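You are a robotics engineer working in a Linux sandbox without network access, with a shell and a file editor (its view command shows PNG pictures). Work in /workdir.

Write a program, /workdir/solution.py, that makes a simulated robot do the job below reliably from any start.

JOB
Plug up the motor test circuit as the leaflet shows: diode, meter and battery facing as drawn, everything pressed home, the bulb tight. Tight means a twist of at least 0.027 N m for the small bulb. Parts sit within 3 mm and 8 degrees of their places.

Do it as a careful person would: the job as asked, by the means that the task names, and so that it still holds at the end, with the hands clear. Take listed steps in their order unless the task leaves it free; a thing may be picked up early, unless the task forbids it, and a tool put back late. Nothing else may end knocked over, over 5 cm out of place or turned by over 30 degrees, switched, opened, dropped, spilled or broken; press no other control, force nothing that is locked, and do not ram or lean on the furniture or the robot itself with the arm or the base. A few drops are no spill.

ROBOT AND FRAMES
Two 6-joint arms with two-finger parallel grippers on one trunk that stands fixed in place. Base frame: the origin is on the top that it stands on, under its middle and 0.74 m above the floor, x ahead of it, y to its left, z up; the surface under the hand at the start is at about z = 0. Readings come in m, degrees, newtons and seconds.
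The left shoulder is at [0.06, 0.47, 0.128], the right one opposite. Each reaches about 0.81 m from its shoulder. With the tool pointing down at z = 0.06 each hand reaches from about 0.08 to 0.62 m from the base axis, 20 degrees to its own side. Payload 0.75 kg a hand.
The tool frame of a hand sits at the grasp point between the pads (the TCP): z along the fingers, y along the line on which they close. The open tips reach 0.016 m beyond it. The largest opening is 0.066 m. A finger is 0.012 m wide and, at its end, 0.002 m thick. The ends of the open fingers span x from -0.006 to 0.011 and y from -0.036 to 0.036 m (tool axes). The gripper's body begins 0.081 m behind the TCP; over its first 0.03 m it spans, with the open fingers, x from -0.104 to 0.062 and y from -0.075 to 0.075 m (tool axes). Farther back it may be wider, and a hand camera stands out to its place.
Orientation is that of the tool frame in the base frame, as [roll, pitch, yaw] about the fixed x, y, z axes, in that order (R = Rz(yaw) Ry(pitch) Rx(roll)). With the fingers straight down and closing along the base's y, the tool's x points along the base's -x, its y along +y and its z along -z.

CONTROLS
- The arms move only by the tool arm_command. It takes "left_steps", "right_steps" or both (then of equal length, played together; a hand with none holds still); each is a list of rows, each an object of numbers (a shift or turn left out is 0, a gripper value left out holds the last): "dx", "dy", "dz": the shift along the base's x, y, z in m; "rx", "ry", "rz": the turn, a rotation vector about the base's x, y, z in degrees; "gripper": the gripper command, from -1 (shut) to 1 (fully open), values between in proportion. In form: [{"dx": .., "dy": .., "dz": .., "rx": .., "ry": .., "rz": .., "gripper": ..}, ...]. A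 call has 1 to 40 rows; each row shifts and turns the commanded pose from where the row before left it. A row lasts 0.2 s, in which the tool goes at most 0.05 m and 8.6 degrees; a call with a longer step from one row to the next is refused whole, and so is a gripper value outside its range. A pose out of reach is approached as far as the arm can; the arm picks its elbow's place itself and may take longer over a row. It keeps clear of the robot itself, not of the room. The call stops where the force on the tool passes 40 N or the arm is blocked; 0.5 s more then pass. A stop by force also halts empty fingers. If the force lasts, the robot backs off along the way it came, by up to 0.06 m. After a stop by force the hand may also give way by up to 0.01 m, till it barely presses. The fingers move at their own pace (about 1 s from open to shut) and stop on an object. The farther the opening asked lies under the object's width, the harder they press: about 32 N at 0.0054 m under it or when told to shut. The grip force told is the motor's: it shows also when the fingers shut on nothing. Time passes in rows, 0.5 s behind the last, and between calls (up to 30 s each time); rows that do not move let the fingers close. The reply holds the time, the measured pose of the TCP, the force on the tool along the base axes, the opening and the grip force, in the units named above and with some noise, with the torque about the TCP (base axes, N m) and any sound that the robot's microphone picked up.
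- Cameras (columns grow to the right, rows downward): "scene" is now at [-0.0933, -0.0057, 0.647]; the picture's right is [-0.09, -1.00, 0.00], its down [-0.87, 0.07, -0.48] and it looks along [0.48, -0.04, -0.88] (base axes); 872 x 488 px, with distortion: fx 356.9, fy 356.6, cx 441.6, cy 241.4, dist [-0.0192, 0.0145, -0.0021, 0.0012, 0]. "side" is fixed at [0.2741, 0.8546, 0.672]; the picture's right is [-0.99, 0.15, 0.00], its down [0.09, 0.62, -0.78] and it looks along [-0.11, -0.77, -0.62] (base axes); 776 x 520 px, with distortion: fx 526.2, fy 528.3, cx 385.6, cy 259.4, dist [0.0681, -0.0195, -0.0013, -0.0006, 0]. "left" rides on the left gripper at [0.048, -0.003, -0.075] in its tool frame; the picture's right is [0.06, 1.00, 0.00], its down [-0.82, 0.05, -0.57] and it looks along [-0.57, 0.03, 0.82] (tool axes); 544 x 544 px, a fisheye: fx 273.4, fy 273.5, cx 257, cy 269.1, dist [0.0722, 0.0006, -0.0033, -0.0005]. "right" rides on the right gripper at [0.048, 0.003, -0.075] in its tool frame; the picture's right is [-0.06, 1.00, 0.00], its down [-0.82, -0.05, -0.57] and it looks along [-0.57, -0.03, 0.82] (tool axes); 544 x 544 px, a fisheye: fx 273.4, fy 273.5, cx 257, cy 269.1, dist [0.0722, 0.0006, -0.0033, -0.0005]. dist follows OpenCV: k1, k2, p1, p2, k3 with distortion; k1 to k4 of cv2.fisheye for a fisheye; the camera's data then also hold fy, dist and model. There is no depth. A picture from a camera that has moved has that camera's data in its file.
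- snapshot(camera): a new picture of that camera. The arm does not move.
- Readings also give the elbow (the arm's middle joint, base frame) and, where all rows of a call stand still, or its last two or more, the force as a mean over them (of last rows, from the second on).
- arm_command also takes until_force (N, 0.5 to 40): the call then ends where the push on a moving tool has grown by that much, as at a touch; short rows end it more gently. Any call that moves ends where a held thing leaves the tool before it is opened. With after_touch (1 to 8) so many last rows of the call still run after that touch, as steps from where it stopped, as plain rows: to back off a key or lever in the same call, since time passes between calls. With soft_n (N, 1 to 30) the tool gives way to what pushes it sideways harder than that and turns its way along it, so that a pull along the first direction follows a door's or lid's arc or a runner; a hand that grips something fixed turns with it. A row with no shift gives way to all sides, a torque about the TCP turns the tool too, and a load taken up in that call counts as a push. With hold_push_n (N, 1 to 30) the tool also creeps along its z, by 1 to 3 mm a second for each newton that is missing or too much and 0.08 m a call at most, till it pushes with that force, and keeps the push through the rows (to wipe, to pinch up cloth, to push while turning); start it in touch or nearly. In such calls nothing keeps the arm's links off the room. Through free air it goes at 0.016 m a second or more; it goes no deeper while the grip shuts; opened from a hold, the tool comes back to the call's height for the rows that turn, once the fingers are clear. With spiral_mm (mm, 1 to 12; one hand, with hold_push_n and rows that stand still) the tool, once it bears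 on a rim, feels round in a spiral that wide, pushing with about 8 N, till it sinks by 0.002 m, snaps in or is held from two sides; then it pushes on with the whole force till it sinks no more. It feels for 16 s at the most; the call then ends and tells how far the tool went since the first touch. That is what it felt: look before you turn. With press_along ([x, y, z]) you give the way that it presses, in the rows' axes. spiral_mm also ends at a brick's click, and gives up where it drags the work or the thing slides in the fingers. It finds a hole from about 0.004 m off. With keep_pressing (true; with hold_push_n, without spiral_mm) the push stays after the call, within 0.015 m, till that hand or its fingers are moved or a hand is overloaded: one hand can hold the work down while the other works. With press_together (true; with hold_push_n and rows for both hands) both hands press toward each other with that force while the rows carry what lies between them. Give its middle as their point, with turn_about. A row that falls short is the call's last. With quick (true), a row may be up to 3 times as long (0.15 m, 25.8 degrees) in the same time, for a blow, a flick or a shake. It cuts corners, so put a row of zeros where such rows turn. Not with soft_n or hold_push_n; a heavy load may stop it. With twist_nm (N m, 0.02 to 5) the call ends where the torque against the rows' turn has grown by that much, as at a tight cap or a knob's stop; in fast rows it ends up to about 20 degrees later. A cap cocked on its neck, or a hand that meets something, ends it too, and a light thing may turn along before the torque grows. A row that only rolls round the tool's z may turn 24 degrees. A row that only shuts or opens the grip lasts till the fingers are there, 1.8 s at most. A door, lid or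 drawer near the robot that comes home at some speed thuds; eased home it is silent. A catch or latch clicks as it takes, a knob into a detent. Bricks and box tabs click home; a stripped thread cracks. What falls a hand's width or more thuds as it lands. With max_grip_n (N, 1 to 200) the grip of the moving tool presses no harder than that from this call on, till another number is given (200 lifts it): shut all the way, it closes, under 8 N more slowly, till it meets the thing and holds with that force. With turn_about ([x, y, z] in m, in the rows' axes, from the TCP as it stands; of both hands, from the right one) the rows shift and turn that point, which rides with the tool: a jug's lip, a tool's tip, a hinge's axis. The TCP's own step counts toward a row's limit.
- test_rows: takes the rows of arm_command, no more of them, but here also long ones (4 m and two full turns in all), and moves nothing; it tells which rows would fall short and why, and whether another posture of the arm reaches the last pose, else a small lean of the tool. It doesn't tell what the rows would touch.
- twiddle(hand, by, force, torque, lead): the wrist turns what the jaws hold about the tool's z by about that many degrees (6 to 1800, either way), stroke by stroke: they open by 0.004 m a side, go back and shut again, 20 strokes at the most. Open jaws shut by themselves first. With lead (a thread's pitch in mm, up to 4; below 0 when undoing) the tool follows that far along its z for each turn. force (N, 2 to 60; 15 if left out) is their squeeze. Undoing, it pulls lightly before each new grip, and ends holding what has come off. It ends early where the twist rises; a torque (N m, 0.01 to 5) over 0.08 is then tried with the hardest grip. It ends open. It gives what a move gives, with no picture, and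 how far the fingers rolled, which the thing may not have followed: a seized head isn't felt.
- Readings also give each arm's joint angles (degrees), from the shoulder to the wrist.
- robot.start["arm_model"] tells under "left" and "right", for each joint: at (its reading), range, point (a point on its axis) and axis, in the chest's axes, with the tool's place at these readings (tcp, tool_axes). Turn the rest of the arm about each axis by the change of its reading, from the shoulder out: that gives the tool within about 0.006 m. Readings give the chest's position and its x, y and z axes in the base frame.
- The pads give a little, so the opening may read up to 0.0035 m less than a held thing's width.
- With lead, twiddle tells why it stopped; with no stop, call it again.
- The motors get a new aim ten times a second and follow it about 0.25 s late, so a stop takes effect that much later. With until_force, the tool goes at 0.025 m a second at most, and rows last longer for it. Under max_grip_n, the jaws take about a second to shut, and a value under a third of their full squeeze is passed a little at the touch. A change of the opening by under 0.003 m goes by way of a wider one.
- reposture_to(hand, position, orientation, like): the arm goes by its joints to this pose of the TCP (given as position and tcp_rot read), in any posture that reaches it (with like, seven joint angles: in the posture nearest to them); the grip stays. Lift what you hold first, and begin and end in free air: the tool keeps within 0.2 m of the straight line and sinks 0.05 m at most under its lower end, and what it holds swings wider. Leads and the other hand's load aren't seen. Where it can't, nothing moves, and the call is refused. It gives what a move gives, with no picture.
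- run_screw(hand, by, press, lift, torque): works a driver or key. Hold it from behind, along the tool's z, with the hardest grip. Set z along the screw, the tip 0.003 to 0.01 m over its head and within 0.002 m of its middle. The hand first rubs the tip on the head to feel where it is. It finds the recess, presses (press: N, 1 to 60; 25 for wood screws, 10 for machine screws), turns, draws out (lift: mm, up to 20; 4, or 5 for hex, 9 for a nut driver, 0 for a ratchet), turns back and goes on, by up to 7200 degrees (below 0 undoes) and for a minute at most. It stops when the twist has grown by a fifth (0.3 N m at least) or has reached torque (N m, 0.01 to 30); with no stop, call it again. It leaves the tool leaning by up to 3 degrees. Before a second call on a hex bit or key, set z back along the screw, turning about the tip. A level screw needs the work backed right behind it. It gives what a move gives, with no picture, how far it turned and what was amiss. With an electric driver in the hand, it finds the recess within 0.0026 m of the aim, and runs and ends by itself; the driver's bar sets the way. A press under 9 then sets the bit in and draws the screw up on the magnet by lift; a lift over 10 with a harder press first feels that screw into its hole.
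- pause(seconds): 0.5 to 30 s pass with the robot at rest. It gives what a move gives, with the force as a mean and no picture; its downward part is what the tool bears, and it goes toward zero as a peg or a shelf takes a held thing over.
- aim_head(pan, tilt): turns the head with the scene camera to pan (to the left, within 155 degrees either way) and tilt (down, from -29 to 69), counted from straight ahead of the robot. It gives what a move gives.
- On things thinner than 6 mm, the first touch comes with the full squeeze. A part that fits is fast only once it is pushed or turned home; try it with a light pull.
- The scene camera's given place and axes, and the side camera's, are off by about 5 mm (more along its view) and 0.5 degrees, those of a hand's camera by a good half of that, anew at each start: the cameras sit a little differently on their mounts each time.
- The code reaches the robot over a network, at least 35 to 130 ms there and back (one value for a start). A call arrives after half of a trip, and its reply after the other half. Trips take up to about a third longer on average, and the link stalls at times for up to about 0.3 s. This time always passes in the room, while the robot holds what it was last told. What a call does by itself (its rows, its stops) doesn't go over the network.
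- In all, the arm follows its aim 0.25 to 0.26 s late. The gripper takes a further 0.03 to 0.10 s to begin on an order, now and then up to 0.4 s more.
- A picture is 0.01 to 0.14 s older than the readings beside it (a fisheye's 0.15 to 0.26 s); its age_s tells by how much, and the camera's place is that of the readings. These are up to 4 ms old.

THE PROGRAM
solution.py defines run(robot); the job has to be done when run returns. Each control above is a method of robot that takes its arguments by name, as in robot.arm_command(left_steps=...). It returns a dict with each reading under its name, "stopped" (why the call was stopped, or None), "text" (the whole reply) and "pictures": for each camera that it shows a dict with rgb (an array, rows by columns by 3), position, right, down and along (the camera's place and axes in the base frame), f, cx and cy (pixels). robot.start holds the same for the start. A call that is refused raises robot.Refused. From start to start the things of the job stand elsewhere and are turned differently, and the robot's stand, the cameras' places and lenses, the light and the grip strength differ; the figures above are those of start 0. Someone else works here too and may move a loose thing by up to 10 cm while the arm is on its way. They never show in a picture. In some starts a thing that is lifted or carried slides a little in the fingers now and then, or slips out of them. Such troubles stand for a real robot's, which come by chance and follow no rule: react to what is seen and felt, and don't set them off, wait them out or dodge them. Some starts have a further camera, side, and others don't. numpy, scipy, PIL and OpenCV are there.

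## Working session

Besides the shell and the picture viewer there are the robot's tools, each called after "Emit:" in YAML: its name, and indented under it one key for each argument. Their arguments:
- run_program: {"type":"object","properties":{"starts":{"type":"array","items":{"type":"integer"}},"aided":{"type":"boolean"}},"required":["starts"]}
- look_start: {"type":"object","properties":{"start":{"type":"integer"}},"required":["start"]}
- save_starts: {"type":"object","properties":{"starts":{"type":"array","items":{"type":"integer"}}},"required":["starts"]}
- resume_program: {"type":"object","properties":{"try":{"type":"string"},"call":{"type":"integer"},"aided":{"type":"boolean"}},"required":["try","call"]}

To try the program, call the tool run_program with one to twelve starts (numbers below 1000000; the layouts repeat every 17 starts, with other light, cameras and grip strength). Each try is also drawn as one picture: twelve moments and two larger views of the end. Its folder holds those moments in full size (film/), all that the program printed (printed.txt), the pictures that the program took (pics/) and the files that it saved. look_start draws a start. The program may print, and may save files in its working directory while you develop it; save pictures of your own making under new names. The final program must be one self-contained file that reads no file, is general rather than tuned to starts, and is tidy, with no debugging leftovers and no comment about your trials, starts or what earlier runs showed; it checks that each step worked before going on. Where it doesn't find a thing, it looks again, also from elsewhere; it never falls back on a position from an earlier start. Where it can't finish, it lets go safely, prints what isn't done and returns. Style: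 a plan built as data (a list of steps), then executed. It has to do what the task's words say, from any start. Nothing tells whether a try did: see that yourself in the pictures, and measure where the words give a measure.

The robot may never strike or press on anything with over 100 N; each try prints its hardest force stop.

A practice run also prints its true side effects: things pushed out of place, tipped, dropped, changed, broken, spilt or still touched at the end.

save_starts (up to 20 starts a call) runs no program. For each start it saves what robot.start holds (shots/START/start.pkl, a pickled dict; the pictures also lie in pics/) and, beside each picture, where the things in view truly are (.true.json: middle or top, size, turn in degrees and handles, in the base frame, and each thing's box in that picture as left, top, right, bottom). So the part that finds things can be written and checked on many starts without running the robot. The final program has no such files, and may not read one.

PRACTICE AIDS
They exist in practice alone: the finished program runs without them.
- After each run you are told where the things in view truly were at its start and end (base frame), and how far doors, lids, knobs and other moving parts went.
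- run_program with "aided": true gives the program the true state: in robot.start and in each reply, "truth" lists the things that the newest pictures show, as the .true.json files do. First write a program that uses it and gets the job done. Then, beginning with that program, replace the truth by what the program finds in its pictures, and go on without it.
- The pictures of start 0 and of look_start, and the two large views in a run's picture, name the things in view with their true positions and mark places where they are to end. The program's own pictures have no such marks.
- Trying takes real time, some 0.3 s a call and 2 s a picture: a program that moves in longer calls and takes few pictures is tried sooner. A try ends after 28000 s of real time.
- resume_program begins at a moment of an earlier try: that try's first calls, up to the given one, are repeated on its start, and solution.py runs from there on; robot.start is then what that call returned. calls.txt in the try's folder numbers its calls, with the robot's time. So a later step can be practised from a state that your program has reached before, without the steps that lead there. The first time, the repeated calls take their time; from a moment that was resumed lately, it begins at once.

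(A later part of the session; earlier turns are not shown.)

```bash
cd /workdir/runs; awk '/===== set_in link 2 2/,/===== set_in diode/' 028_start64/trace.txt | cut -c1-230 | tail -75
```

```text
240 425.6  refit #51 link moved [ 0.1  0.7 -0.2] [-0.1  0.1  0.3] score 168 share 0.66
241 427.7   glide left 34 err [ 0.1  0.4 -0.2] [ 0.1  0.  -0.3] dq [0.11, 0.1, -0.05, -0.23, 0.03, -0.03]
242 428.9   glide left 8 err [-0.   0.1  0. ] [ 0.1  0.  -0.3] dq [0.2, 0.06, -0.07, -0.17, 0.08, 0.02]
243 429.6   glide left 4 err [ 0.1 -0.8 -0.4] [ 0.  -0.2  0. ] dq [0.23, -0.01, 0.01, 0.06, -0.2, 0.21]
244 430.8   shut left 200.0 -> 20.8 moved [-0.1  0.3 -0. ] [0.2 0.1 0. ]
245 432.8   glide left 45 err [ 0.  -0.7 -0.6] [-0.   0.1  0.1] dq [0.06, 0.25, -0.03, 0.15, -0.11, 0.06]
246 432.8   registered 0 [0. 0. 0.]
246 432.8  inhand #52 link True  moved(tool) [0.3 0.  0.3] [-0.5 -0.2  0.7] score 68 share 0.97 alt [-0.6  0.1  1.4] [-0.2  5.3  0.6] +4 sure 0
247 438.9   follow right 1 q [ -8. -26. 105.  -1. 100. -12.] err [1.5 0.5 1.5] [ 0.1 -0.2 -0.2]
248 444.6   follow left 2 q [ 67.  -0.  98. -10.  32. -80.] err [-0.1  1.6  0.6] [ 0.4 -0.  -0.1]
249 444.6  inhand #53 link True  moved(tool) [0.1 0.2 0.3] [-0.2  0.2  0.2] score 99 share 0.88 alt [-0.3  0.2  0.7] [-0.1  3.3  0.2] +20 sure 0
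250 446.2   spread right 42.0 -> 41.9 moved [-0.2 -0.7  0.5] [-0.3 -0.2 -0.1]
251 449.6   follow right 1 q [ 48.  -1.  94.  42.  56. -24.] err [-1.6 -0.9 -2.3] [-0.3  0.2  0.2]
252 449.6  offered #54 link moved [-2.7 -0.2  1.2] [-0.1 -0.3  0.8] score 100 share 0.70
252 449.6  refit #55 link moved [-0.  -0.1  0. ] [-0.  0.  0.] score 89 share 0.61
253 451.8   glide right 29 err [ 0.4 -0.2  1.6] [ 0.3 -0.  -0.1] dq [-0.1, -0.12, -0.03, 0.22, -0.03, -0.14]
254 451.8  offered #56 link moved [-1.  -1.2  0.8] [-0.3 -0.3  0.9] score 109 share 0.70
254 451.8  refit #57 link moved [-0.  -0.2 -0. ] [-0. -0. -0.] score 111 share 0.62
255 453.9   glide right 16 err [-0.2  0.7  0.6] [-0.  -0.2 -0.2] dq [0.2, -0.05, -0.07, -0.35, -0.29, 0.42]
256 454.6   glide right 7 err [ 1.  -0.2 -0.9] [-0.2 -0.1  0.2] dq [-0.13, 0.2, -0.19, -0.1, 0.27, -0.22]
257 455.4   glide right 3 err [ 0.1 -0.5  0.8] [ 0.2  0.2 -0.2] dq [-0.12, -0.14, 0.17, 0.38, -0.05, -0.06]
258 456.6   shut right 200.0 -> 30.7 moved [ 0.  -0.1  0. ] [ 0.   0.3 -0.8]
259 457.6   spread left 31.8 -> 31.7 moved [ 0.5 -0.   0.2] [ 0.1 -0.   0.1]
260 459.5   glide left 70 err [ 0.2 -2.2  0.2] [-0.2 -0.   0. ] dq [0.09, 0.3, -0.23, -0.11, -0.27, 0.23]
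261 459.5  inhand #58 link True  moved(tool) [ 0.5  0.1 -0.3] [-0.  -0.3 -0.6] score 75 share 0.49 alt [ 0.3  0.2 -0. ] [ 0.3 -0.2 -0.5] -2 sure 0
262 465.0   follow left 1 q [ -8. -27. 105.   1. 100.  -7.] err [0.5 0.5 0.3] [ 0.2 -0.2  0.1]
263 469.6   follow right 2 q [  59.   35.   65.   11.   87. -126.] err [-0.2  1.4 -0. ] [-0.2 -0.2  0. ]
264 469.6   registered 11 [-0.5  0.6  0.6]
264 469.6  inhand #59 link True  moved(tool) [ 0.2 -0.7 -0.1] [ 0.1  1.  -0.6] score 155 share 0.50 alt [ 0.1 -0.3  0.1] [ 0.3  1.7 -0.5] -6 sure 0
265 471.1   glide right 9 err [-0.8 -0.6 -0.3] [ 0.2 -0.1  0.2] dq [0.06, -0.31, 0.57, -0.04, -0.42, -0.25]
266 472.4   glide right 8 err [-0.3 -0.5  0.1] [ 0.2 -0.1  0.2] dq [0.01, -0.25, 0.4, -0.04, -0.3, -0.23]
267 473.2   glide right 4 err [-0.1  0.2 -0.1] [-0.1  0.1  0. ] dq [0.01, 0.11, -0.16, 0.02, 0.13, 0.01]
268 475.4   bear right 2 {} - went [  0.6   0.7 -10.7] [-0.  -0.  -0.3] open 30.7 part z 40.5
269 478.5   bear right 22 {} - went [ 1.2  2.1 -5.2] [ 1.2 -0.1 -0.6] open 30.7 part z 35.2
271 480.3  inhand #60 link True  moved(tool) [-0.2  0.  -0.1] [-0.5  0.9  0. ] score 121 share 0.47 alt [-11.9   0.2  -6.7] [  0.8 -23.9   0.1] +45 sure 0
272 481.6   spread right 45.0 -> 44.7 moved [-0.1 -0.   0.1] [-0.1 -1.  -3.4]
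273 483.3   glide right 55 err [ 0.8  0.8 -0.3] [-0.3 -0.1  0.1] dq [0.09, 0.49, -0.82, -0.28, 0.53, 0.15]
274 483.3   registered 7 [-0.6  0.9 -0.4]
274 483.3  refit #61 link moved [0.7 0.2 0.2] [-0.1 -2.5 -0.8] score 215 share 0.63
275 489.3   follow right 1 q [64. 28. 71. -2. 80. 59.] err [ 0.1 -0.4  1. ] [-0.1 -0.2  0.1]
276 490.5   spread right 14.0 -> 13.8 moved [-0.1  0.1  0.1] [-0.2  0.1  0.1]
277 490.5   registered 9 [-0.4  0.5 -0.1]
278 492.2   glide right 27 err [-0.5 -0.4 -0.6] [ 0.1 -0.1 -0.1] dq [0.04, -0.19, 0.42, -0.02, -0.37, 0.17]
279 493.4   glide right 7 err [-0.1  0.5  3.2] [ 0.1 -0.1 -0.1] dq [0.05, -0.17, -0.33, -0.02, 0.37, 0.19]
280 494.5   glide right 7 err [1.  1.3 6.9] [ 0.5 -0.2  0.1] dq [-0.04, -0.45, -0.61, 0.02, 0.47, -0.11]
281 495.7   glide right 7 err [0.9 1.5 6.8] [ 0.9 -0.4 -0.1] dq [-0.03, -0.72, -0.12, 0.04, -0.18, 0.1]
282 496.9   glide right 7 err [0.8 1.5 6.7] [ 0.9 -0.4 -0. ] dq [-0.02, -0.73, -0.09, 0.05, -0.21, 0.0]
283 497.6   glide right 7 err [0.7 1.5 6.7] [ 0.9 -0.4  0.1] dq [-0.01, -0.74, -0.07, 0.05, -0.22, -0.09]
284 498.4   glide right 7 err [0.5 1.4 6.6] [ 0.8 -0.3  0.2] dq [-0.01, -0.68, -0.16, 0.09, -0.06, -0.2]
285 501.4   bear right 22 {} - went [-0.4 -0.3  0.1] [-0.2 -0.  -0. ] open 14.3 tool [-52.8 -35.5  87.8]
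286 503.2   glide right 55 err [ -5.1  -9.  -32. ] [-4.   1.8  0.1] dq [0.11, 2.04, 2.88, -0.16, -0.49, 0.1]
287 504.5   follow right 1 q [64. 28. 71. -2. 79. 60.] err [0.5 1.7 0.2] [ 0.2 -0.3 -0.1]
288 505.3   spread right 14.0 -> 13.8 moved [-0.1 -0.   0.1] [0.4 0.4 0.8]
289 505.3   registered 8 [-0.6  0.6 -0.3]
290 507.0   glide right 27 err [ 0.3 -0.7 -1.8] [-0.2  0.2 -0.2] dq [-0.09, 0.18, 0.05, 0.05, 0.04, 0.05]
291 507.7   glide right 6 err [0.8 0.7 3. ] [ 0.3 -0.1 -0.1] dq [-0.06, -0.19, -0.29, 0.04, 0.17, -0.0]
292 508.9   glide right 7 err [0.7 2.1 6.9] [ 0.7 -0.4  0. ] dq [0.05, -0.48, -0.55, -0.01, 0.23, 0.02]
293 510.3   glide right 7 err [0.7 1.4 6.6] [ 0.9 -0.6  0.2] dq [0.04, -0.79, 0.03, -0.08, -0.33, -0.17]
294 511.1   glide right 7 err [0.8 0.7 6.7] [ 0.7 -0.4  0. ] dq [-0.03, -0.72, -0.12, -0.01, 0.03, -0.06]
295 511.8   glide right 7 err [0.8 1.  6.5] [ 0.8 -0.4 -0.2] dq [-0.04, -0.71, -0.09, 0.03, -0.09, 0.13]
296 512.6   glide right 7 err [0.6 0.4 6.3] [ 0.6 -0.3 -0.1] dq [-0.04, -0.67, -0.12, 0.02, 0.12, 0.03]
297 515.6   bear right 27 {} - went [-0.1  0.2  0. ] [-0.  0.  0.] open 13.8 tool [-52.3 -36.1  87.5]
298 517.4   glide right 55 err [ -5.9  -9.5 -32.1] [-3.9  1.9  0.4] dq [0.15, 1.81, 3.29, -0.11, -0.77, -0.27]
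299 518.7   follow right 1 q [64. 29. 71. -2. 80. 59.] err [-0.   0.8 -2.3] [-0.3  0.1  0. ]
300 519.5   spread right 14.0 -> 13.8 moved [0. 0. 0.] [0.1 0.2 0.6]
301 519.5   registered 6 [-0.5  0.5 -0.1]
302 521.2   glide right 24 err [0.4 0.5 0.2] [-0.2  0.2  0. ] dq [-0.05, 0.27, -0.49, 0.09, 0.44, -0.08]
303 522.4   glide right 8 err [ 0.2 -0.6  0.3] [ 0.1 -0.   0.1] dq [-0.05, -0.14, 0.17, 0.01, -0.09, -0.12]
304 523.1   glide right 4 err [ 0.1 -0.7 -0.1] [-0.1 -0.  -0.1] dq [-0.02, -0.08, 0.15, -0.05, -0.03, 0.04]
305 526.1   bear right 30 {} - went [ 1.4  3.8 -6.6] [ 2.2 -1.3 -0. ] open 15.1 tool [-51.3 -33.4  74.5]
306 527.9   glide right 55 err [ -1.7  -3.1 -22.1] [-1.4  0.6  0. ] dq [0.03, 1.19, 2.31, -0.07, -1.94, 0.04]
307 527.9   registered 3 [-0.6  0.1 -1.2]
307 527.9  refit #62 link moved [-0.9 -0.2 -5. ] [-0.5  3.7 -0.4] score 74 share 0.44
307 527.9  TRUTH board [0.341, 0.0, 0.024] -90.0 link(0,108 z22 t0 y-90) link(-59,-42 z36 t180 y-90) link(0,-108 z22 t0 y90) link(56,-109 z22 t0 y-90)
307 527.9 ===== set_in diode 0 2 cpu 76 wall 988
```

```bash
cd /workdir/runs; awk '/===== set_in propeller/,/===== set_in batt/' 028_start56/trace.txt | cut -c1-200 | grep -v "follow\|glide" | head -60
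```

```text
642 1104.9 ===== set_in propeller 0 1 cpu 132 wall 2187
642 1104.9  route propeller 54 510 cost 1.6 r/w49/l15/c0.5+0.1/g6.5 r/w49/l15/c0.5+1.0/g6.5
643 1106.6   spread right 62.4 -> 62.2 moved [ 0.3 -0.4  3.7] [0. 0. 0.]
645 1109.4  refit #159 propeller moved [ 0.5 -1.6 -0.2] [ 0.  -0.5  0.1] score 606 share 0.98
645 1109.4  refit #160 propeller moved [ 0.4 -1.3 -0.2] [-0.4 -0.2  0. ] score 549 share 0.95
649 1119.2   shut right 200.0 -> 45.8 moved [ 0.3 -0.4  2. ] [-0.1  1.2  0.7]
651 1121.1   registered 8 [-0.4  1.1 -0.4]
651 1121.1  inhand #161 propeller True  moved(tool) [-0.  -1.  -1.8] [-1.7 -1.5 -1. ] score 439 share 0.94 alt [-0.1 -1.1 -1.7] [-1.7 -2.1 -1. ] -1 sure 0
651 1121.1  route propeller 1 510 cost inf 
655 1132.8   bear right 2 {} - went [ 0.2 -0.2 -8. ] [-0.2  0.   0. ] open 45.6 part z 13.6
656 1134.2   spread right 57.6 -> 57.6 moved [-0.2  0.  -0. ] [-0.1  0.1  0.1]
657 1135.9 SETBACK no way to its place from this grasp
658 1137.7   spread right 66.0 -> 65.6 moved [-0.3 -0.1 -0.1] [-0.2  0.6  1.1]
662 1143.5  search #162 propeller at [-195.2 -226.7   30.9] tilt 66 score -202 share 0.17 cpu 1.1
662 1143.5  leads propeller 5 (-154,-246):110 (-100,-382):109 (-116,-350):81 (-226,-266):62 (-320,-220):0 cpu 1.2
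663 1147.2   spread right 66.0 -> 65.6 moved [-0.3 -0.1  0.2] [-0.3 -0.7 -1.2]
667 1152.2  search #163 propeller at [-145.9 -266.2   41.7] tilt 64 score -139 share 0.23 cpu 1.4
668 1154.9   spread left 66.0 -> 66.0 moved [-0.1  0.   0.1] [-0.1 -0.5 -0.7]
682 1173.1   spread right 66.0 -> 65.6 moved [-0.4  0.2  0.1] [0. 0. 0.]
697 1190.4  leads propeller 1 (-142,-230):481 cpu 0.4
698 1192.5   spread right 66.0 -> 65.6 moved [-0.1  0.  -0. ] [-0.6 -0.1 -0.4]
702 1198.3  search #164 propeller at [-138.8 -231.9   17.4] tilt 0 score 535 share 0.92 cpu 1.2
702 1198.3  route propeller 6 510 cost inf 
703 1201.0   spread right 62.4 -> 62.6 moved [-0.1  0.   0.1] [-0.1 -0.7 -1. ]
705 1204.8  refit #165 propeller moved [ 0.   0.  -0.4] [ 0.5  0.2 -0.2] score 539 share 0.95
705 1204.8  refit #166 propeller moved [ 0.   0.  -0.4] [ 0.1 -0.1 -0. ] score 516 share 0.93
709 1214.6   shut right 200.0 -> 46.2 moved [-0.2  0.   0.2] [0.4 0.4 0.1]
711 1216.5  inhand #167 propeller True  moved(tool) [ 1.  -0.9 -1.3] [-0.2 -1.   0.9] score 349 share 0.90 alt [ 1.  -1.  -1.2] [-0.3 -1.4  0.9] +19 sure 0
714 1224.8   bear right 2 {} - went [ 0.2  0.2 -7.3] [0. 0. 0.] open 46.0 part z 8.5
715 1226.1   spread right 58.0 -> 58.0 moved [-0.1  0.  -0. ] [-0.2  0.2  0.1]
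716 1227.9 SETBACK there was no good way to its place from where it lay
717 1229.6   spread right 66.0 -> 66.0 moved [0. 0. 0.] [0.4 0.1 1.3]
721 1234.6  search #168 propeller at [-225.3 -215.2    5.7] tilt 0 score 392 share 0.90 cpu 1.2
721 1234.6  route propeller 5 510 cost inf 
722 1236.9   spread right 62.4 -> 62.0 moved [ 0.  -0.   0.1] [-0.1 -0.8 -2. ]
724 1241.7  refit #169 propeller moved [-0.1  0.3  0.3] [-0.9 -0.5 -0.3] score 509 share 0.94
724 1241.7  refit #170 propeller moved [-0.1  0.3 -0. ] [ 0.  -0.1 -0.1] score 442 share 0.91
728 1251.5   shut right 200.0 -> 45.6 moved [ 0.  -0.   0.1] [-0.5  0.5  0.2]
730 1253.5  inhand #171 propeller True  moved(tool) [ 0.1 -1.1 -0.7] [-1.   0.2  0.8] score 415 share 0.94 alt [ 0.1 -1.2 -0.6] [-1.   0.2  0.8] -17 sure 0
733 1261.3   bear right 2 {} - went [-0.1 -0.  -7. ] [-0.1  0.1  0.1] open 0.0 part z 9.6
734 1263.1   spread right 12.0 -> 12.0 moved [0. 0. 0.] [-0.1  0.4 -0. ]
735 1264.8 SETBACK there was no good way to its place from where it lay
736 1267.3   spread right 66.0 -> 66.0 moved [0. 0. 0.] [-0.9  0.8  1.4]
740 1274.3  search #172 propeller at [-202.7 -224.    31.2] tilt 90 score -270 share 0.02 cpu 1.3
740 1274.3  leads propeller 1 (-188,-336):405 cpu 0.2
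741 1277.3   spread right 66.0 -> 66.0 moved [0. 0. 0.] [-0.2 -0.4 -1.6]
745 1284.3  search #173 propeller at [-183.  -340.     8.2] tilt 18 score 411 share 0.91 cpu 1.3
745 1284.3  route propeller 0 510 cost inf 
747 1289.7   spread right 0.0 -> 0.0 moved [0. 0. 0.] [-0.2 -0.1 -1.3]
751 1297.5   bear right 2 {} - went [-26.4  18.9  -5.5] [-0.5  0.5  0.1] open 0.0 tool [-203.8 -311.9   25.4]
752 1299.2 SETBACK there was no good way to its place from where it lay
753 1301.8   spread right 66.0 -> 66.0 moved [0. 0. 0.] [0.7 0.9 1.8]
757 1308.4  search #174 propeller at [-195.9 -326.1   31.2] tilt 90 score -56 share 0.24 cpu 1.4
757 1308.4  leads propeller 1 (-184,-340):378 cpu 0.4
758 1311.7   spread right 66.0 -> 66.0 moved [0. 0. 0.] [-0.2 -0.4 -0.6]
762 1317.1  search #175 propeller at [-182.1 -340.8    5.5] tilt 162 score 431 share 0.92 cpu 1.3
762 1317.1  route propeller 0 510 cost inf 
764 1322.6   spread right 0.0 -> 0.0 moved [ 0.  -0.   0.1] [-0.1 -0.8 -1.1]
768 1330.4   bear right 2 {} - went [-26.6  19.4  -6.4] [-0.7  0.6  0.4] open 0.0 tool [-203.4 -315.6   25.7]
769 1332.2 SETBACK there was no good way to its place from where it lay
```

```bash
cd /workdir/dev; cat sheet.py pick.py; awk '/===== set_in link 2 2/,/===== set_in diode/' ../runs/028_start64/trace.txt | cut -c1-230 | head -48 | grep -v "follow\|glide"; grep "search #" ../runs/028_start64/trace.txt | grep link | cut -c1-150; python3 sheet.py 028_start64 42 62
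```

```text
import sys,glob,cv2,numpy as np
# sheet.py RUN first last [width]
fs=[f for f in sorted(glob.glob(f'/workdir/runs/{sys.argv[1]}/f/*.jpg')) if int(sys.argv[2])<=int(f[-7:-4])<=int(sys.argv[3])]
W=1560;rows=[[]]
for f in fs:
    im=cv2.imread(f)
    if sum(i.shape[1] for i in rows[-1])+im.shape[1]>W:rows.append([])
    rows[-1].append(im)
cv2.imwrite('/workdir/v/a.png',np.vstack([np.pad(np.hstack(r),((0,0),(0,W-sum(i.shape[1] for i in r)),(0,0))) for r in rows]))
import sys,cv2,numpy as np
# pick.py run:n,n,n run:n ...
fs=[f'/workdir/runs/{a.split(":")[0]}/f/{int(n):03d}.jpg' for a in sys.argv[1:] for n in a.split(':')[1].split(',')]
W=1560;rows=[[]]
for f in fs:
    im=cv2.imread(f)
    if sum(i.shape[1] for i in rows[-1])+im.shape[1]>W:rows.append([])
    rows[-1].append(im)
cv2.imwrite('/workdir/v/a.png',np.vstack([np.pad(np.hstack(r),((0,0),(0,W-sum(i.shape[1] for i in r)),(0,0))) for r in rows]))
225 396.5 ===== set_in link 2 2 cpu 70 wall 774
225 396.5  route link 0 960 cost inf 
227 401.5   spread left 0.0 -> 0.0 moved [-0.4  0.8 -0.2] [-0.   0.1  0.4]
231 409.5   bear left 2 {} - went [-26.1 -19.6  -4.8] [0.5 0.2 0.2] open 0.0 tool [-191.6  347.4   31.3]
232 411.3 SETBACK there was no good way to its place from where it lay
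233 413.3   spread left 66.0 -> 66.0 moved [ 0.3 -0.9  0.6] [-0.   0.1  0.4]
237 420.7  search #48 link at [-173.8  375.9   13.3] tilt 89 score 80 share 0.63 cpu 0.8
237 420.7  search #49 knob at [-181.7  377.1   11. ] tilt 90 score -2 share 0.51 cpu 0.4
237 420.7  route link 1 960 cost 8.3 l/w22/l33/c1.9+3.4/g6.5 r/w32/l50/c0.3+0.0/g5.0 r/w32/l15/c0.3+0.1/g6.5
238 423.4   spread left 35.0 -> 35.1 moved [-0.3  0.2 -0.4] [-0.1 -0.   0.4]
240 425.6  refit #50 link moved [ 0.1  0.7 -0.4] [-0.5 -0.1  0.4] score 115 share 0.67
240 425.6  refit #51 link moved [ 0.1  0.7 -0.2] [-0.1  0.1  0.3] score 168 share 0.66
244 430.8   shut left 200.0 -> 20.8 moved [-0.1  0.3 -0. ] [0.2 0.1 0. ]
246 432.8   registered 0 [0. 0. 0.]
246 432.8  inhand #52 link True  moved(tool) [0.3 0.  0.3] [-0.5 -0.2  0.7] score 68 share 0.97 alt [-0.6  0.1  1.4] [-0.2  5.3  0.6] +4 sure 0
249 444.6  inhand #53 link True  moved(tool) [0.1 0.2 0.3] [-0.2  0.2  0.2] score 99 share 0.88 alt [-0.3  0.2  0.7] [-0.1  3.3  0.2] +20 sure 0
250 446.2   spread right 42.0 -> 41.9 moved [-0.2 -0.7  0.5] [-0.3 -0.2 -0.1]
252 449.6  offered #54 link moved [-2.7 -0.2  1.2] [-0.1 -0.3  0.8] score 100 share 0.70
252 449.6  refit #55 link moved [-0.  -0.1  0. ] [-0.  0.  0.] score 89 share 0.61
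254 451.8  offered #56 link moved [-1.  -1.2  0.8] [-0.3 -0.3  0.9] score 109 share 0.70
254 451.8  refit #57 link moved [-0.  -0.2 -0. ] [-0. -0. -0.] score 111 share 0.62
258 456.6   shut right 200.0 -> 30.7 moved [ 0.  -0.1  0. ] [ 0.   0.3 -0.8]
259 457.6   spread left 31.8 -> 31.7 moved [ 0.5 -0.   0.2] [ 0.1 -0.   0.1]
261 459.5  inhand #58 link True  moved(tool) [ 0.5  0.1 -0.3] [-0.  -0.3 -0.6] score 75 share 0.49 alt [ 0.3  0.2 -0. ] [ 0.3 -0.2 -0.5] -2 sure 0
264 469.6   registered 11 [-0.5  0.6  0.6]
264 469.6  inhand #59 link True  moved(tool) [ 0.2 -0.7 -0.1] [ 0.1  1.  -0.6] score 155 share 0.50 alt [ 0.1 -0.3  0.1] [ 0.3  1.7 -0.5] -6 sure 0
108 198.2  search #11 link at [-105.2 -333.2   19. ] tilt 90 score 218 share 0.67 cpu 1.1
113 206.5  search #13 link at [ -37.8 -400.8   24.6] tilt 1 score 251 share 0.89 cpu 1.0
118 216.4  search #15 link at [-173.1  376.4   12.6] tilt 90 score 217 share 0.87 cpu 1.1
123 224.4  search #17 link at [-127.2  111.9   19. ] tilt 90 score 105 share 0.57 cpu 1.1
128 237.5  search #19 link at [-48.9 379.6  12.8] tilt 154 score -21 share 0.38 cpu 1.3
237 420.7  search #48 link at [-173.8  375.9   13.3] tilt 89 score 80 share 0.63 cpu 0.8
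```

View /workdir/dev/v/a.png

```text
The path /workdir/dev/v/a.png does not exist. Please provide a valid path.
```

```bash
cd /workdir/dev; python3 pick.py 028_start64:15,48,50,51,52,53,54,56,58,59,60,61,62
```

```text
(no output)
```

View /workdir/v/a.png

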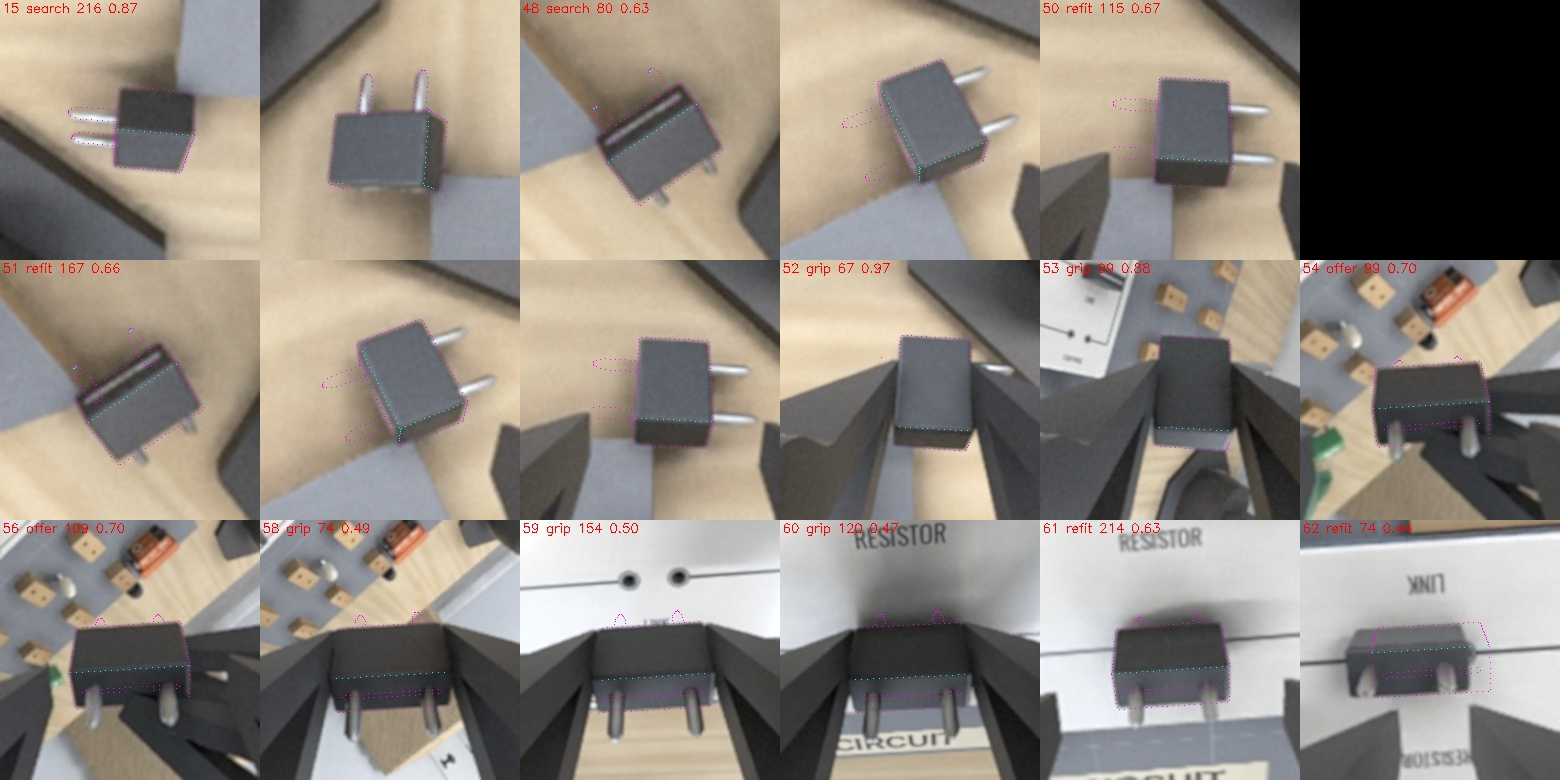

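```bash
cd /workdir/runs; awk '/===== set_in propeller/,/===== set_in batt/' 028_start61/trace.txt | cut -c1-200 | grep -v "follow\|glide\|spread" | head -70; echo; awk '/===== set_in propeller/,/===== set_in batt/' 028_start58/trace.txt | cut -c1-200 | grep "route\|search\|inhand\|bear"
```

```text
650 1137.0 ===== set_in propeller 0 1 cpu 145 wall 2299
650 1137.0  route propeller 22 732 cost 1.2 r/w49/l0/c0.0+1.1/g6.5 r/w49/l0/c0.0+0.0/g6.5
653 1142.2  refit #175 propeller moved [ 0.1 -0.6 -1.2] [-0.4  0.1 -0.5] score 572 share 0.96
653 1142.2  refit #176 propeller moved [-0.1 -0.5 -0.6] [-0.4  0.3 -0.2] score 551 share 0.96
657 1152.2   shut right 200.0 -> 44.6 moved [ 0.2 -0.4  2.2] [0.9 0.9 0.2]
659 1154.2   registered 4 [-0.9  1.3  0.4]
659 1154.2  inhand #177 propeller True SLID moved(tool) [-5.2  1.6  1.3] [1.3 7.7 6.4] score 172 share 0.63 alt [-5.2  1.6  1.3] [1.3 7.7 6.4] -9 sure 0
659 1154.2  route propeller 1 739 cost 0.2 r/w46/l0/c0.0+0.0/g5.0 r/w46/l8/c0.0+0.2/g6.5
662 1162.3   registered 0 [ 0.  0. -0.]
662 1162.3  inhand #178 propeller True  moved(tool) [ 0.2 -0.2 -0.6] [0.  0.8 0.6] score 217 share 0.68 alt [ 0.8 -0.3 -0.8] [ 0.6  4.  -0.5] -4 sure 0
669 1170.4   bear right 2 {} - went [-0.  -0.5 -5.2] [ 0.7 -0.2  0.3] open 44.2 part z 98.4
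670 1173.4   bear right 15 {} - went [ 0.9 -0.2 -3. ] [ 2.2 -1.4 -0.2] open 43.9 part z 95.9
672 1175.1  inhand #179 propeller True  moved(tool) [-0.8 -0.   0.8] [0.3 1.  1.2] score 190 share 0.61 alt [-0.3 -0.   0. ] [-0.1  2.7  0.5] -6 sure 0
672 1175.1 SETBACK it did not go in
674 1177.1   registered 0 [ 0.  0. -0.]
674 1177.1  inhand #180 propeller True  moved(tool) [-0.5  0.2  0.6] [1.5 1.3 1. ] score 203 share 0.67 alt [-0.2  0.   0.4] [1.6 2.9 0.7] -24 sure 0
674 1177.1  route propeller 1 739 cost 0.1 r/w46/l8/c0.0+0.0/g5.0 r/w46/l9/c0.0+0.1/g6.5
676 1180.3   registered 0 [-0. -0. -0.]
676 1180.3  inhand #181 propeller True  moved(tool) [-0.7  0.1  0.7] [1.  1.7 1.2] score 210 share 0.66 alt [-0.2  0.   0. ] [0.8 3.3 0.7] -20 sure 0
680 1186.1   bear right 2 {} - went [ 2.4 -0.5 -5.8] [ 0.8 -0.6 -0.3] open 43.9 part z 97.1
684 1193.0    ! arm_command ['the right went: [0.0058, -0.0027, -0.0101]', 'stopped in row 1 (right hand): sank; the commanded pose is now the measured one']
684 1193.0   bear right 15 {'spiral_mm': 2.3333333333333335} - went [  5.9  -2.7 -14. ] [ 0.9 -1.2 -0.5] open 43.6 part z 89.5
685 1193.0  inhand #182 propeller True  moved(tool) [-1.7  0.2  1.8] [0.5 1.3 1.9] score 173 share 0.59 alt [-0.1  0.2  0.6] [1.9 6.6 0.2] +49 sure 0
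685 1193.0 SETBACK it did not go in
687 1194.9   registered 1 [-0.1  0.2  0.2]
687 1194.9  inhand #183 propeller True  moved(tool) [-1.6  0.1  1.5] [-0.3  1.3  2. ] score 181 share 0.62 alt [-0.4  0.2  0.9] [1.9 6.  0.7] +32 sure 0
687 1194.9  route propeller 1 739 cost 0.1 r/w46/l11/c0.0+0.0/g5.0 r/w46/l9/c0.0+0.1/g6.5
689 1198.1   registered 1 [ 0.4  0.1 -0.1]
689 1198.1  inhand #184 propeller True  moved(tool) [-1.7 -0.1  1.3] [0.7 0.4 2.9] score 116 share 0.55 alt [-1.1 -0.3  0.9] [1.1 3.9 2.1] +19 sure 0
693 1203.4   bear right 2 {} - went [ 1.3 -0.1 -4.9] [ 1.1 -0.6 -0.2] open 43.6 part z 99.3
694 1206.3   bear right 15 {} - went [  4.3  -0.3 -10.6] [ 2.4 -1.7 -0.5] open 43.6 part z 89.1
696 1208.1  inhand #185 propeller True  moved(tool) [-2.   0.3  1.6] [0.1 1.  3. ] score 119 share 0.53 alt [-0.7  0.3  0.8] [1.  6.5 1.1] +59 sure 0
696 1208.1 SETBACK it did not go in
698 1210.1   registered 2 [ 0.2  0.3 -0.5]
698 1210.1  inhand #186 propeller True  moved(tool) [-2.1  0.1  1.4] [0.4 0.8 3. ] score 96 share 0.52 alt [-1.6 -0.1  1.3] [1.3 3.9 2.4] +17 sure 0
698 1210.1  route propeller 1 739 cost 0.1 r/w46/l8/c0.0+0.0/g5.0 r/w46/l9/c0.0+0.1/g6.5
700 1213.3   registered 2 [ 0.1 -0.  -0.2]
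700 1213.3  inhand #187 propeller True  moved(tool) [-2.1  0.6  1.6] [-0.1  1.1  2.5] score 97 share 0.51 alt [-0.8  0.6  0.9] [0.7 7.  0.7] +70 sure 0
705 1219.9   bear right 2 {} - went [ 2.2  3.2 -3.6] [ 0.9 -0.4 -0.2] open 43.2 part z 101.1
709 1228.5    ! arm_command ['the right went: [0.0061, 0.0007, -0.0101]', 'stopped in row 1 (right hand): sank; the commanded pose is now the measured one']
709 1228.5   bear right 15 {'spiral_mm': 3.0} - went [  8.3   1.5 -16.3] [ 2.6 -0.5 -0.8] open 43.2 part z 89.0
710 1228.5  inhand #188 propeller True SLID moved(tool) [-1.4  0.5  1.9] [1.9 7.7 1.6] score 145 share 0.62 alt [-1.4  0.5  1.9] [1.9 7.7 1.6] -5 sure 0
710 1228.5 SETBACK it did not go in
714 1240.0   bear right 2 {} - went [ 0.5 -0.2 -7.3] [-0.   0.   0.1] open 42.9 part z 12.2
721 1249.3  search #189 propeller at [  41.9 -463.4    5.5] tilt 180 score 414 share 0.92 cpu 1.3
721 1249.3  route propeller 28 732 cost 1.1 r/w49/l0/c1.0+0.1/g6.5 r/w49/l0/c1.0+0.0/g6.5
724 1256.2  refit #190 propeller moved [-0.8  0.1 -1.1] [-0.1 -0.5 -0.2] score 520 share 0.95
724 1256.2  refit #191 propeller moved [-0.7  0.1 -0.6] [-0.5 -0.2 -0. ] score 489 share 0.94
728 1262.2   shut right 200.0 -> 40.6 moved [0. 0. 0.] [ 1.6 -1.9  2.4]
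730 1264.2   registered 2 [-1.2 -1.  -1. ]
730 1264.2  inhand #192 propeller True SLID moved(tool) [-1.4  3.7 -0.5] [ 8.3 -2.1  7.1] score 312 share 0.92 alt [-1.4  3.7 -0.5] [ 8.3 -2.1  7.1] +9 sure 0
730 1264.2  route propeller 1 739 cost 0.5 r/w42/l1/c0.0+0.0/g5.0 r/w42/l8/c0.0+0.5/g6.5
732 1270.8   registered 0 [-0.  0.  0.]
732 1270.8  inhand #193 propeller True  moved(tool) [0.  0.1 0. ] [ 0.9 -0.5  0.2] score 384 share 0.91 alt [0.  0.2 0. ] [ 1.  -0.8  0.2] -11 sure 0
737 1277.3   bear right 2 {} - went [ 0.9  2.3 -0.7] [ 0.6 -0.3  0.1] open 38.6 part z 102.7
743 1283.9    ! arm_command ['the right went: [0.0003, 0.0003, -0.0008]', 'heard: snap', 'stopped in row 1 (right hand): sank; the commanded pose is now the measured one']
743 1283.9   bear right 15 {'spiral_mm': 3.0} snap went [-0.5  2.6 -7.8] [ 0.5 -0.2  0.3] open 38.6 part z 96.4
746 1286.6   registered 2 [0.3 1.  0.1]
746 1286.6  refit #194 propeller moved [-0.1  1.8  3. ] [-1.4  0.5  0.4] score 545 share 0.95
746 1286.6  refit #195 propeller moved [-0.   1.8  3. ] [ -1.4   0.3 -14.5] score 545 share 0.95
746 1286.6  refit #196 propeller moved [-0.6  0.5  1.5] [ 0.3 -1.5  1.1] score -188 share 0.12
746 1286.6  refit #197 propeller moved [-0.1 -0.1 -0.4] [ 0.8  0.5 -1.7] score -244 share 0.11
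746 1286.6  refit #198 propeller moved [-0.4  0.2 -0.1] [-3.2  2.5 -0.1] score -281 share 0.14
746 1286.6  refit #199 propeller moved [ 1.8 -1.  -0.8] [0.4 1.2 2.2] score -236 share 0.17
746 1286.6  refit #200 propeller moved [0.6 0.5 1.6] [-1.6 -1.1 -2.1] score -190 share 0.16
746 1286.6  refit #201 propeller moved [-0.   1.7  3.1] [-0.6  1.7 14.9] score 434 share 0.79
746 1286.6  TRUTH board [0.291, -0.05, 0.024] -90.0 link(-56,-36 z22 t0 y-90) meter(56,108 z22 t0 y-90) holder(0,35 z22 t0 y90) link(0,108 z22 t0 y-90) fuse(-56,35 z22 t0 y90) diode(56,-36 z22 t0 y-90
746 1286.6 ===== set_in battery 2 0 cpu 160 wall 2616

695 1221.8  route propeller 56 510 cost 1.8 r/w49/l15/c0.5+0.1/g6.5 r/w49/l15/c0.5+1.2/g6.5
705 1236.9  inhand #159 propeller True  moved(tool) [ 0.6 -1.  -0.6] [ 2.  -0.9 -7.4] score 449 share 0.95 alt [ 0.6 -1.1 -0.6] [ 1.9 -1.3 -7.5] +1 sure 0
705 1236.9  route propeller 1 510 cost inf 
709 1251.2   bear right 2 {} - went [ 0.   0.2 -7.9] [0.1 0.  0. ] open 45.0 part z 13.9
716 1261.4  search #160 propeller at [-200.1 -153.9   26.2] tilt 77 score -154 share 0.21 cpu 1.2
721 1269.2  search #161 propeller at [-158.  -180.2   36.1] tilt 89 score -141 share 0.22 cpu 1.6
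757 1318.9  search #162 propeller at [ -62.8 -503.     3.1] tilt 180 score 446 share 0.92 cpu 1.3
757 1318.9  route propeller 5 510 cost inf 
766 1339.0  inhand #165 propeller True SLID moved(tool) [ 0.7 -0.8 -3. ] [ 2.4 -7.8  0.6] score 413 share 0.93 alt [ 0.7 -0.8 -3. ] [ 2.4 -7.8  0.6] -12 sure 0
769 1348.4   bear right 2 {} - went [ 0.   0.6 -7.4] [0.  0.  0.1] open 46.0 part z 11.4
776 1358.5  search #166 propeller at [-226.7 -174.4    5.8] tilt 0 score 399 share 0.90 cpu 1.3
776 1358.5  route propeller 6 510 cost inf 
785 1381.7  inhand #169 propeller False SLID moved(tool) [0. 0. 0.] [-0. -0. -0.] score -141 share 0.12 alt [ 4.6 -3.9  1.9] [-4.   2.9  9.9] +655 sure 0
788 1389.3   bear right 2 {} - went [-0.2 -0.3 -8.4] [0. 0. 0.] open 39.0 part z 7.3
795 1399.1  search #170 propeller at [-206.1 -152.5    5.9] tilt 0 score 381 share 0.89 cpu 1.2
795 1399.1  route propeller 6 510 cost inf 
805 1416.3  inhand #173 propeller True  moved(tool) [-2.1  3.4  0.6] [ 3.8 -2.5  4.1] score 259 share 0.86 alt [-2.2  3.8  0.8] [ 4.8 -4.7  4.4] +28 sure 0
808 1424.1   bear right 2 {} - went [-0.1  0.  -8.3] [ 0.1 -0.   0. ] open 39.3 part z 7.2
815 1433.6  search #174 propeller at [-206.5 -173.4    6. ] tilt 0 score 357 share 0.86 cpu 1.3
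815 1433.6  route propeller 6 510 cost inf 
825 1455.0  inhand #177 propeller False SLID moved(tool) [0. 0. 0.] [-0.  0.  0.] score 32 share 0.29 alt [-3.4  3.8  3.1] [7.2 0.2 5.7] +456 sure 0
828 1463.8   bear right 2 {} - went [-0.1 -1.  -9. ] [ 0.   0.  -0.4] open 39.0 part z 7.3
835 1474.5  search #178 propeller at [-220.6 -153.7    5.8] tilt 0 score 415 share 0.88 cpu 1.3
835 1474.5  route propeller 5 510 cost inf 
844 1494.8  inhand #181 propeller True  moved(tool) [-0.8  0.4 -0.4] [-2.7  2.2  0.6] score 388 share 0.93 alt [-0.7  0.3 -0.7] [-3.1  3.   0.5] +2 sure 0
847 1502.6   bear right 2 {} - went [-0.  -0.6 -9.5] [ 0.  -0.1 -0.1] open 46.8 part z 8.2
854 1512.4  search #182 propeller at [-218.9 -174.9    6. ] tilt 0 score 412 share 0.86 cpu 1.2
854 1512.4  route propeller 5 510 cost inf 
863 1530.2  inhand #185 propeller True SLID moved(tool) [ 4.4 -3.9  2.4] [-5.   6.1  9.1] score 297 share 0.88 alt [ 4.4 -3.9  2.4] [-5.   6.1  9.1] -4 sure 0
866 1538.3   bear right 2 {} - went [-0.3 -0.5 -8.2] [0.1 0.1 0.1] open 39.0 part z 5.1
873 1549.2  search #186 propeller at [-200.6 -172.8    5.9] tilt 0 score 328 share 0.89 cpu 1.4
873 1549.2  route propeller 6 510 cost inf 
882 1566.7  inhand #189 propeller False SLID moved(tool) [0. 0. 0.] [ 0. -0.  0.] score -97 share 0.07 alt [-12.1   7.    0.1] [ 1.4 -0.3 -7.1] +299 sure 0
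887 1574.7  search #190 propeller at [-187.9 -156.8    4.8] tilt 180 score 306 share 0.82 cpu 1.3
887 1574.7  route propeller 10 510 cost 3.6 r/w49/l14/c1.5+1.5/g6.5 r/w49/l15/c1.5+0.6/g6.5
896 1591.0  inhand #193 propeller True SLID moved(tool) [ 5.7 -4.1 -0.2] [-4.   0.3 -0.8] score 330 share 0.91 alt [ 5.7 -4.1 -0.2] [-4.   0.3 -0.8] -6 sure 0
896 1591.0  route propeller 1 512 cost 0.7 r/w43/l14/c0.0+0.0/g5.0 r/w43/l16/c0.0+0.7/g6.5
898 1594.4  inhand #194 propeller True  moved(tool) [ 0.   0.  -0.2] [-0.2  0.5 -0. ] score 347 share 0.90 alt [ 0.1  0.1 -0.2] [-0.2  0.8 -0. ] -5 sure 0
902 1600.2   bear right 2 {} snap went [ 0.9  0.3 -9.2] [0.4 0.2 0. ] open 39.3 part z 95.4
903 1603.1   bear right 15 {} - went [-0.2  1.8 -0.2] [ 1.6 -0.7 -0.1] open 39.5 part z 95.2
```

```bash
cd /workdir/runs; awk '/===== set_in speed/,/===== set_in fuse/' 028_start66/trace.txt | cut -c1-220 | grep -v "follow\|glide\|spread" | head -70
```

```text
604 1053.1 ===== set_in speed control 2 3 cpu 139 wall 2116
604 1053.1  route speed control 150 764 cost 3.2 r/w36/l0/c0.3+0.0/g6.5 l/w30/l100/c0.1+0.0/g5.0 l/w30/l15/c0.1+0.1/g6.5
607 1060.8  refit #165 speed control moved [-1.6 -1.   1.5] [-1.7 -1.1 -0.5] score 398 share 0.78
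607 1060.8  refit #166 speed control moved [-1.4 -0.8  1.9] [-1.  -0.4 -0.3] score 345 share 0.76
611 1066.1   shut right 200.0 -> 34.9 moved [-0.  -0.1  0.4] [ 0.2 -0.  -0.5]
613 1068.1   registered 5 [-1.  -0.   0.2]
613 1068.1  inhand #167 speed control True  moved(tool) [ 0.2 -0.  -1.5] [-0.2  1.3  0.9] score 261 share 0.68 alt [ 0.2 -0.  -1.5] [-0.2  1.7  0.9] +1 sure 0
616 1077.4  inhand #168 speed control True  moved(tool) [ 0.   0.  -1.4] [0.2 1.4 0.9] score 279 share 0.69 alt [ 0.1  0.  -1.4] [0.4 1.8 1. ] +4 sure 0
619 1083.8  offered #169 speed control moved [0.2 0.7 1.5] [-0.6 -0.5 -0.1] score 279 share 0.76
619 1083.8  refit #170 speed control moved [-0.   0.2  0. ] [-0.2 -0.3 -0.1] score 284 share 0.81
621 1085.9  offered #171 speed control moved [ 0.8 -0.2  2.2] [-0.3 -0.2  0.1] score 282 share 0.73
621 1085.9  refit #172 speed control moved [ 0.   0.2 -0.1] [-0.1 -0.2 -0.2] score 279 share 0.76
625 1091.0   shut left 200.0 -> 28.9 moved [ 0.3 -0.1 -0.1] [-0.   0.1  0.1]
628 1094.8  inhand #173 speed control True  moved(tool) [ 1.1  0.3 -1.9] [-1.9  0.2  0.5] score 268 share 0.78 alt [ 1.2  0.3 -2.1] [-2.1  0.3  0.5] -18 sure 0
631 1104.5   registered 3 [-0.2  0.8  0.6]
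631 1104.5  inhand #174 speed control True  moved(tool) [ 2.2 -0.1  1.4] [0.7 1.3 0.5] score 278 share 0.78 alt [ 2.2 -0.1  1.4] [0.7 1.8 0.6] -6 sure 0
638 1111.9   bear left 2 {} - went [ 0.6  0.6 -4.1] [0.1 0.  0. ] open 28.8 part z 48.7
639 1129.3    ! arm_command ['the left went: [0.0003, -0.0011, -0.0001]']
639 1129.3   bear left 22 {'spiral_mm': 3.0} - went [ 0.5 -0.8  0.1] [-1.2  0.1  1.1] open 28.8 part z 48.8
641 1131.1  inhand #175 speed control True  moved(tool) [2.1 0.  1.3] [0.4 1.5 0.4] score 271 share 0.80 alt [2.2 0.  1.3] [0.5 2.  0.5] -1 sure 0
641 1131.1 SETBACK it did not go in
643 1132.8   registered 4 [-0.1 -0.5 -0.4]
643 1132.8  inhand #176 speed control True  moved(tool) [ 2.2 -0.1  1.3] [1.2 1.2 0.3] score 270 share 0.77 alt [ 2.3 -0.2  1.2] [1.2 1.9 0.5] +4 sure 0
643 1132.8  route speed control 1 765 cost 2.2 l/w30/l14/c0.0+0.0/g5.0 l/w30/l16/c0.0+2.2/g6.5
647 1138.6   bear left 2 {} - went [ 1.  -1.5 -4.3] [-0.6 -0.   0. ] open 28.8 part z 48.8
648 1156.0    ! arm_command ['the left went: [0.0026, 0.0042, 0.0]']
648 1156.0   bear left 22 {'spiral_mm': 3.5} - went [ 2.5  3.7 -0.1] [-0.7  0.2 -0.8] open 28.8 part z 48.6
650 1157.9  inhand #177 speed control True  moved(tool) [2.1 0.  1.4] [0.5 1.1 0.3] score 259 share 0.80 alt [ 2.2 -0.   1.1] [0.5 2.2 0.5] -2 sure 0
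650 1157.9 SETBACK it did not go in
652 1159.6   registered 3 [-0.3  0.1 -0.4]
652 1159.6  inhand #178 speed control True  moved(tool) [2.  0.  1.5] [0.3 1.3 0.4] score 257 share 0.77 alt [ 2.1 -0.   1.5] [0.4 1.9 0.5] +5 sure 0
652 1159.6  route speed control 1 765 cost 4.2 l/w30/l14/c0.0+0.0/g5.0 l/w30/l16/c0.0+4.2/g6.5
654 1162.7   registered 4 [-0.1  0.7  0.9]
654 1162.7  inhand #179 speed control True  moved(tool) [ 2.1 -0.1  1.4] [0.7 1.4 0.3] score 279 share 0.79 alt [ 2.2 -0.1  1.3] [0.7 1.9 0.4] -2 sure 0
659 1169.6   bear left 2 {} - went [ 0.8 -3.6 -1.8] [-0.9 -0.2 -0.1] open 28.8 part z 48.9
663 1185.5    ! arm_command ['the left went: [-0.0083, 0.0033, -0.0001]']
663 1185.5   bear left 22 {'spiral_mm': 4.0} - went [-7.9  2.  -3. ] [-1.6 -0.2 -0.1] open 28.8 part z 48.6
665 1187.3  inhand #180 speed control True  moved(tool) [2.1 0.  1.3] [0.4 1.6 0.4] score 262 share 0.80 alt [ 2.2 -0.   1.1] [0.5 2.3 0.5] -4 sure 0
665 1187.3 SETBACK it did not go in
667 1189.0   registered 3 [-0.   0.2 -0.3]
667 1189.0  inhand #181 speed control True  moved(tool) [2.1 0.  1.4] [0.2 1.4 0.4] score 271 share 0.79 alt [2.1 0.  1.4] [0.1 1.9 0.4] +3 sure 0
667 1189.0  route speed control 1 765 cost 6.2 l/w30/l14/c0.0+0.0/g5.0 l/w30/l16/c0.0+6.2/g6.5
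674 1197.7   bear left 2 {} - went [ 0.7 -3.5 -3.3] [-0.8 -0.   0.4] open 28.8 part z 48.8
679 1218.4    ! arm_command ['the left went: [-0.0014, -0.0055, -0.0003]']
679 1218.4   bear left 22 {'spiral_mm': 4.5} - went [  0.1 -10.   -1.8] [-3.5 -1.3  0.7] open 28.8 part z 48.3
681 1220.2  inhand #182 speed control True  moved(tool) [2.1 0.2 1.2] [0.2 1.6 0.2] score 280 share 0.81 alt [2.2 0.1 1.1] [0.2 2.1 0.2] -8 sure 0
681 1220.2 SETBACK it did not go in
685 1232.1   bear left 2 {} - went [ 0.1  0.  -6.5] [0. 0. 0.] open 28.8 part z 20.8
692 1241.8  search #183 speed control at [ 72.  481.8  18.9] tilt 143 score 320 share 0.82 cpu 1.1
692 1241.8  route speed control 138 764 cost 2.8 l/w30/l7/c0.1+0.0/g6.5 r/w36/l67/c0.2+0.0/g5.0 r/w36/l0/c0.2+0.0/g6.5
695 1247.6  refit #184 speed control moved [ 0.1 -0.6  0.4] [-0.1 -0.3  0.3] score 286 share 0.87
695 1247.6  refit #185 speed control moved [ 0.1 -0.6  0.2] [-0.1 -0.2  0.1] score 316 share 0.84
699 1253.4   shut left 200.0 -> 28.9 moved [0.4 0.3 0.1] [0. 0. 0.]
701 1255.4   registered 0 [-0.  0.  0.]
701 1255.4  inhand #186 speed control True  moved(tool) [-0.1 -0.1 -0.2] [ 0.8 -0.8  0.6] score 267 share 0.95 alt [-0.2 -0.1 -0.2] [ 0.8 -1.   0.5] +0 sure 0
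703 1260.5  inhand #187 speed control True  moved(tool) [-0.1  0.2 -0.4] [-1.4 -0.8  0.8] score 236 share 0.92 alt [-0.1  0.3 -0.4] [-2.1 -1.   0.6] +11 sure 0
706 1265.0  offered #188 speed control moved [-1.5  0.4  0.8] [ 0.2  0.3 -0.2] score 259 share 0.94
706 1265.0  refit #189 speed control moved [-0.1 -0.1 -0. ] [ 0.1 -0.   0.1] score 276 share 0.96
708 1267.4  offered #190 speed control moved [ 0.2 -0.3  1. ] [0.2 0.2 0.7] score 267 share 0.92
708 1267.4  refit #191 speed control moved [-0.  -0.1 -0. ] [0.1 0.1 0.3] score 300 share 0.94
712 1273.2   shut right 200.0 -> 34.8 moved [0.5 0.  0.9] [ 0.5 -0.2  0.1]
715 1276.2  inhand #192 speed control True  moved(tool) [-1.1 -0.  -1.2] [-0.8  1.3  0. ] score 320 share 0.91 alt [-1.1 -0.  -1.2] [-0.9  1.6  0. ] +3 sure 0
718 1286.9   registered 4 [-0.5 -0.   0.6]
718 1286.9  inhand #193 speed control True  moved(tool) [-0.7  0.1 -1.7] [-0.1 -0.5 -0.3] score 326 share 0.96 alt [-0.6  0.1 -1.8] [-0.  -0.5 -0.2] +6 sure 0
722 1292.9   bear right 2 {} - went [-1.4  0.3 -3.7] [0.1 0.1 0.1] open 34.8 part z 47.7
723 1296.6    ! arm_command ['the right went: [0.0002, 0.0, -0.0062]', 'heard: snap', 'stopped in row 1 (right hand): sank; the commanded pose is now the measured one']
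723 1296.6   bear right 22 {'spiral_mm': 4.5} snap went [  0.1   0.5 -11.3] [ 0.7 -0.3 -0.1] open 34.8 part z 36.4
726 1299.4   registered 3 [-0.5  0.4 -1. ]
726 1299.4  refit #194 speed control moved [-1.1  0.8 -0.1] [ 0.3 -1.  -0.6] score 357 share 0.95
726 1299.4  TRUTH board [0.24, 0.0, 0.024] -90.0 link(0,108 z22 t0 y90) meter(56,108 z22 t0 y-90) holder(0,36 z22 t0 y90) link(-56,-35 z22 t0 y90) diode(56,-36 z22 t1 y-90) link(55,-108 z22 t0 y90) resistor(0,-36 z22 t0 
```

```bash
cd /workdir/dev; grep "search #" ../runs/028_start66/trace.txt | grep speed | cut -c1-150; python3 pick.py 028_start66:166,167,171,173,174,175,193 028_start61:176,177,178,179,182,185,192,193 028_start58:159,161
```

```text
 60  94.8  search #2 speed control at [  28.2 -322.6   34.9] tilt 179 score 311 share 0.78 cpu 1.5
692 1241.8  search #183 speed control at [ 72.  481.8  18.9] tilt 143 score 320 share 0.82 cpu 1.1
```

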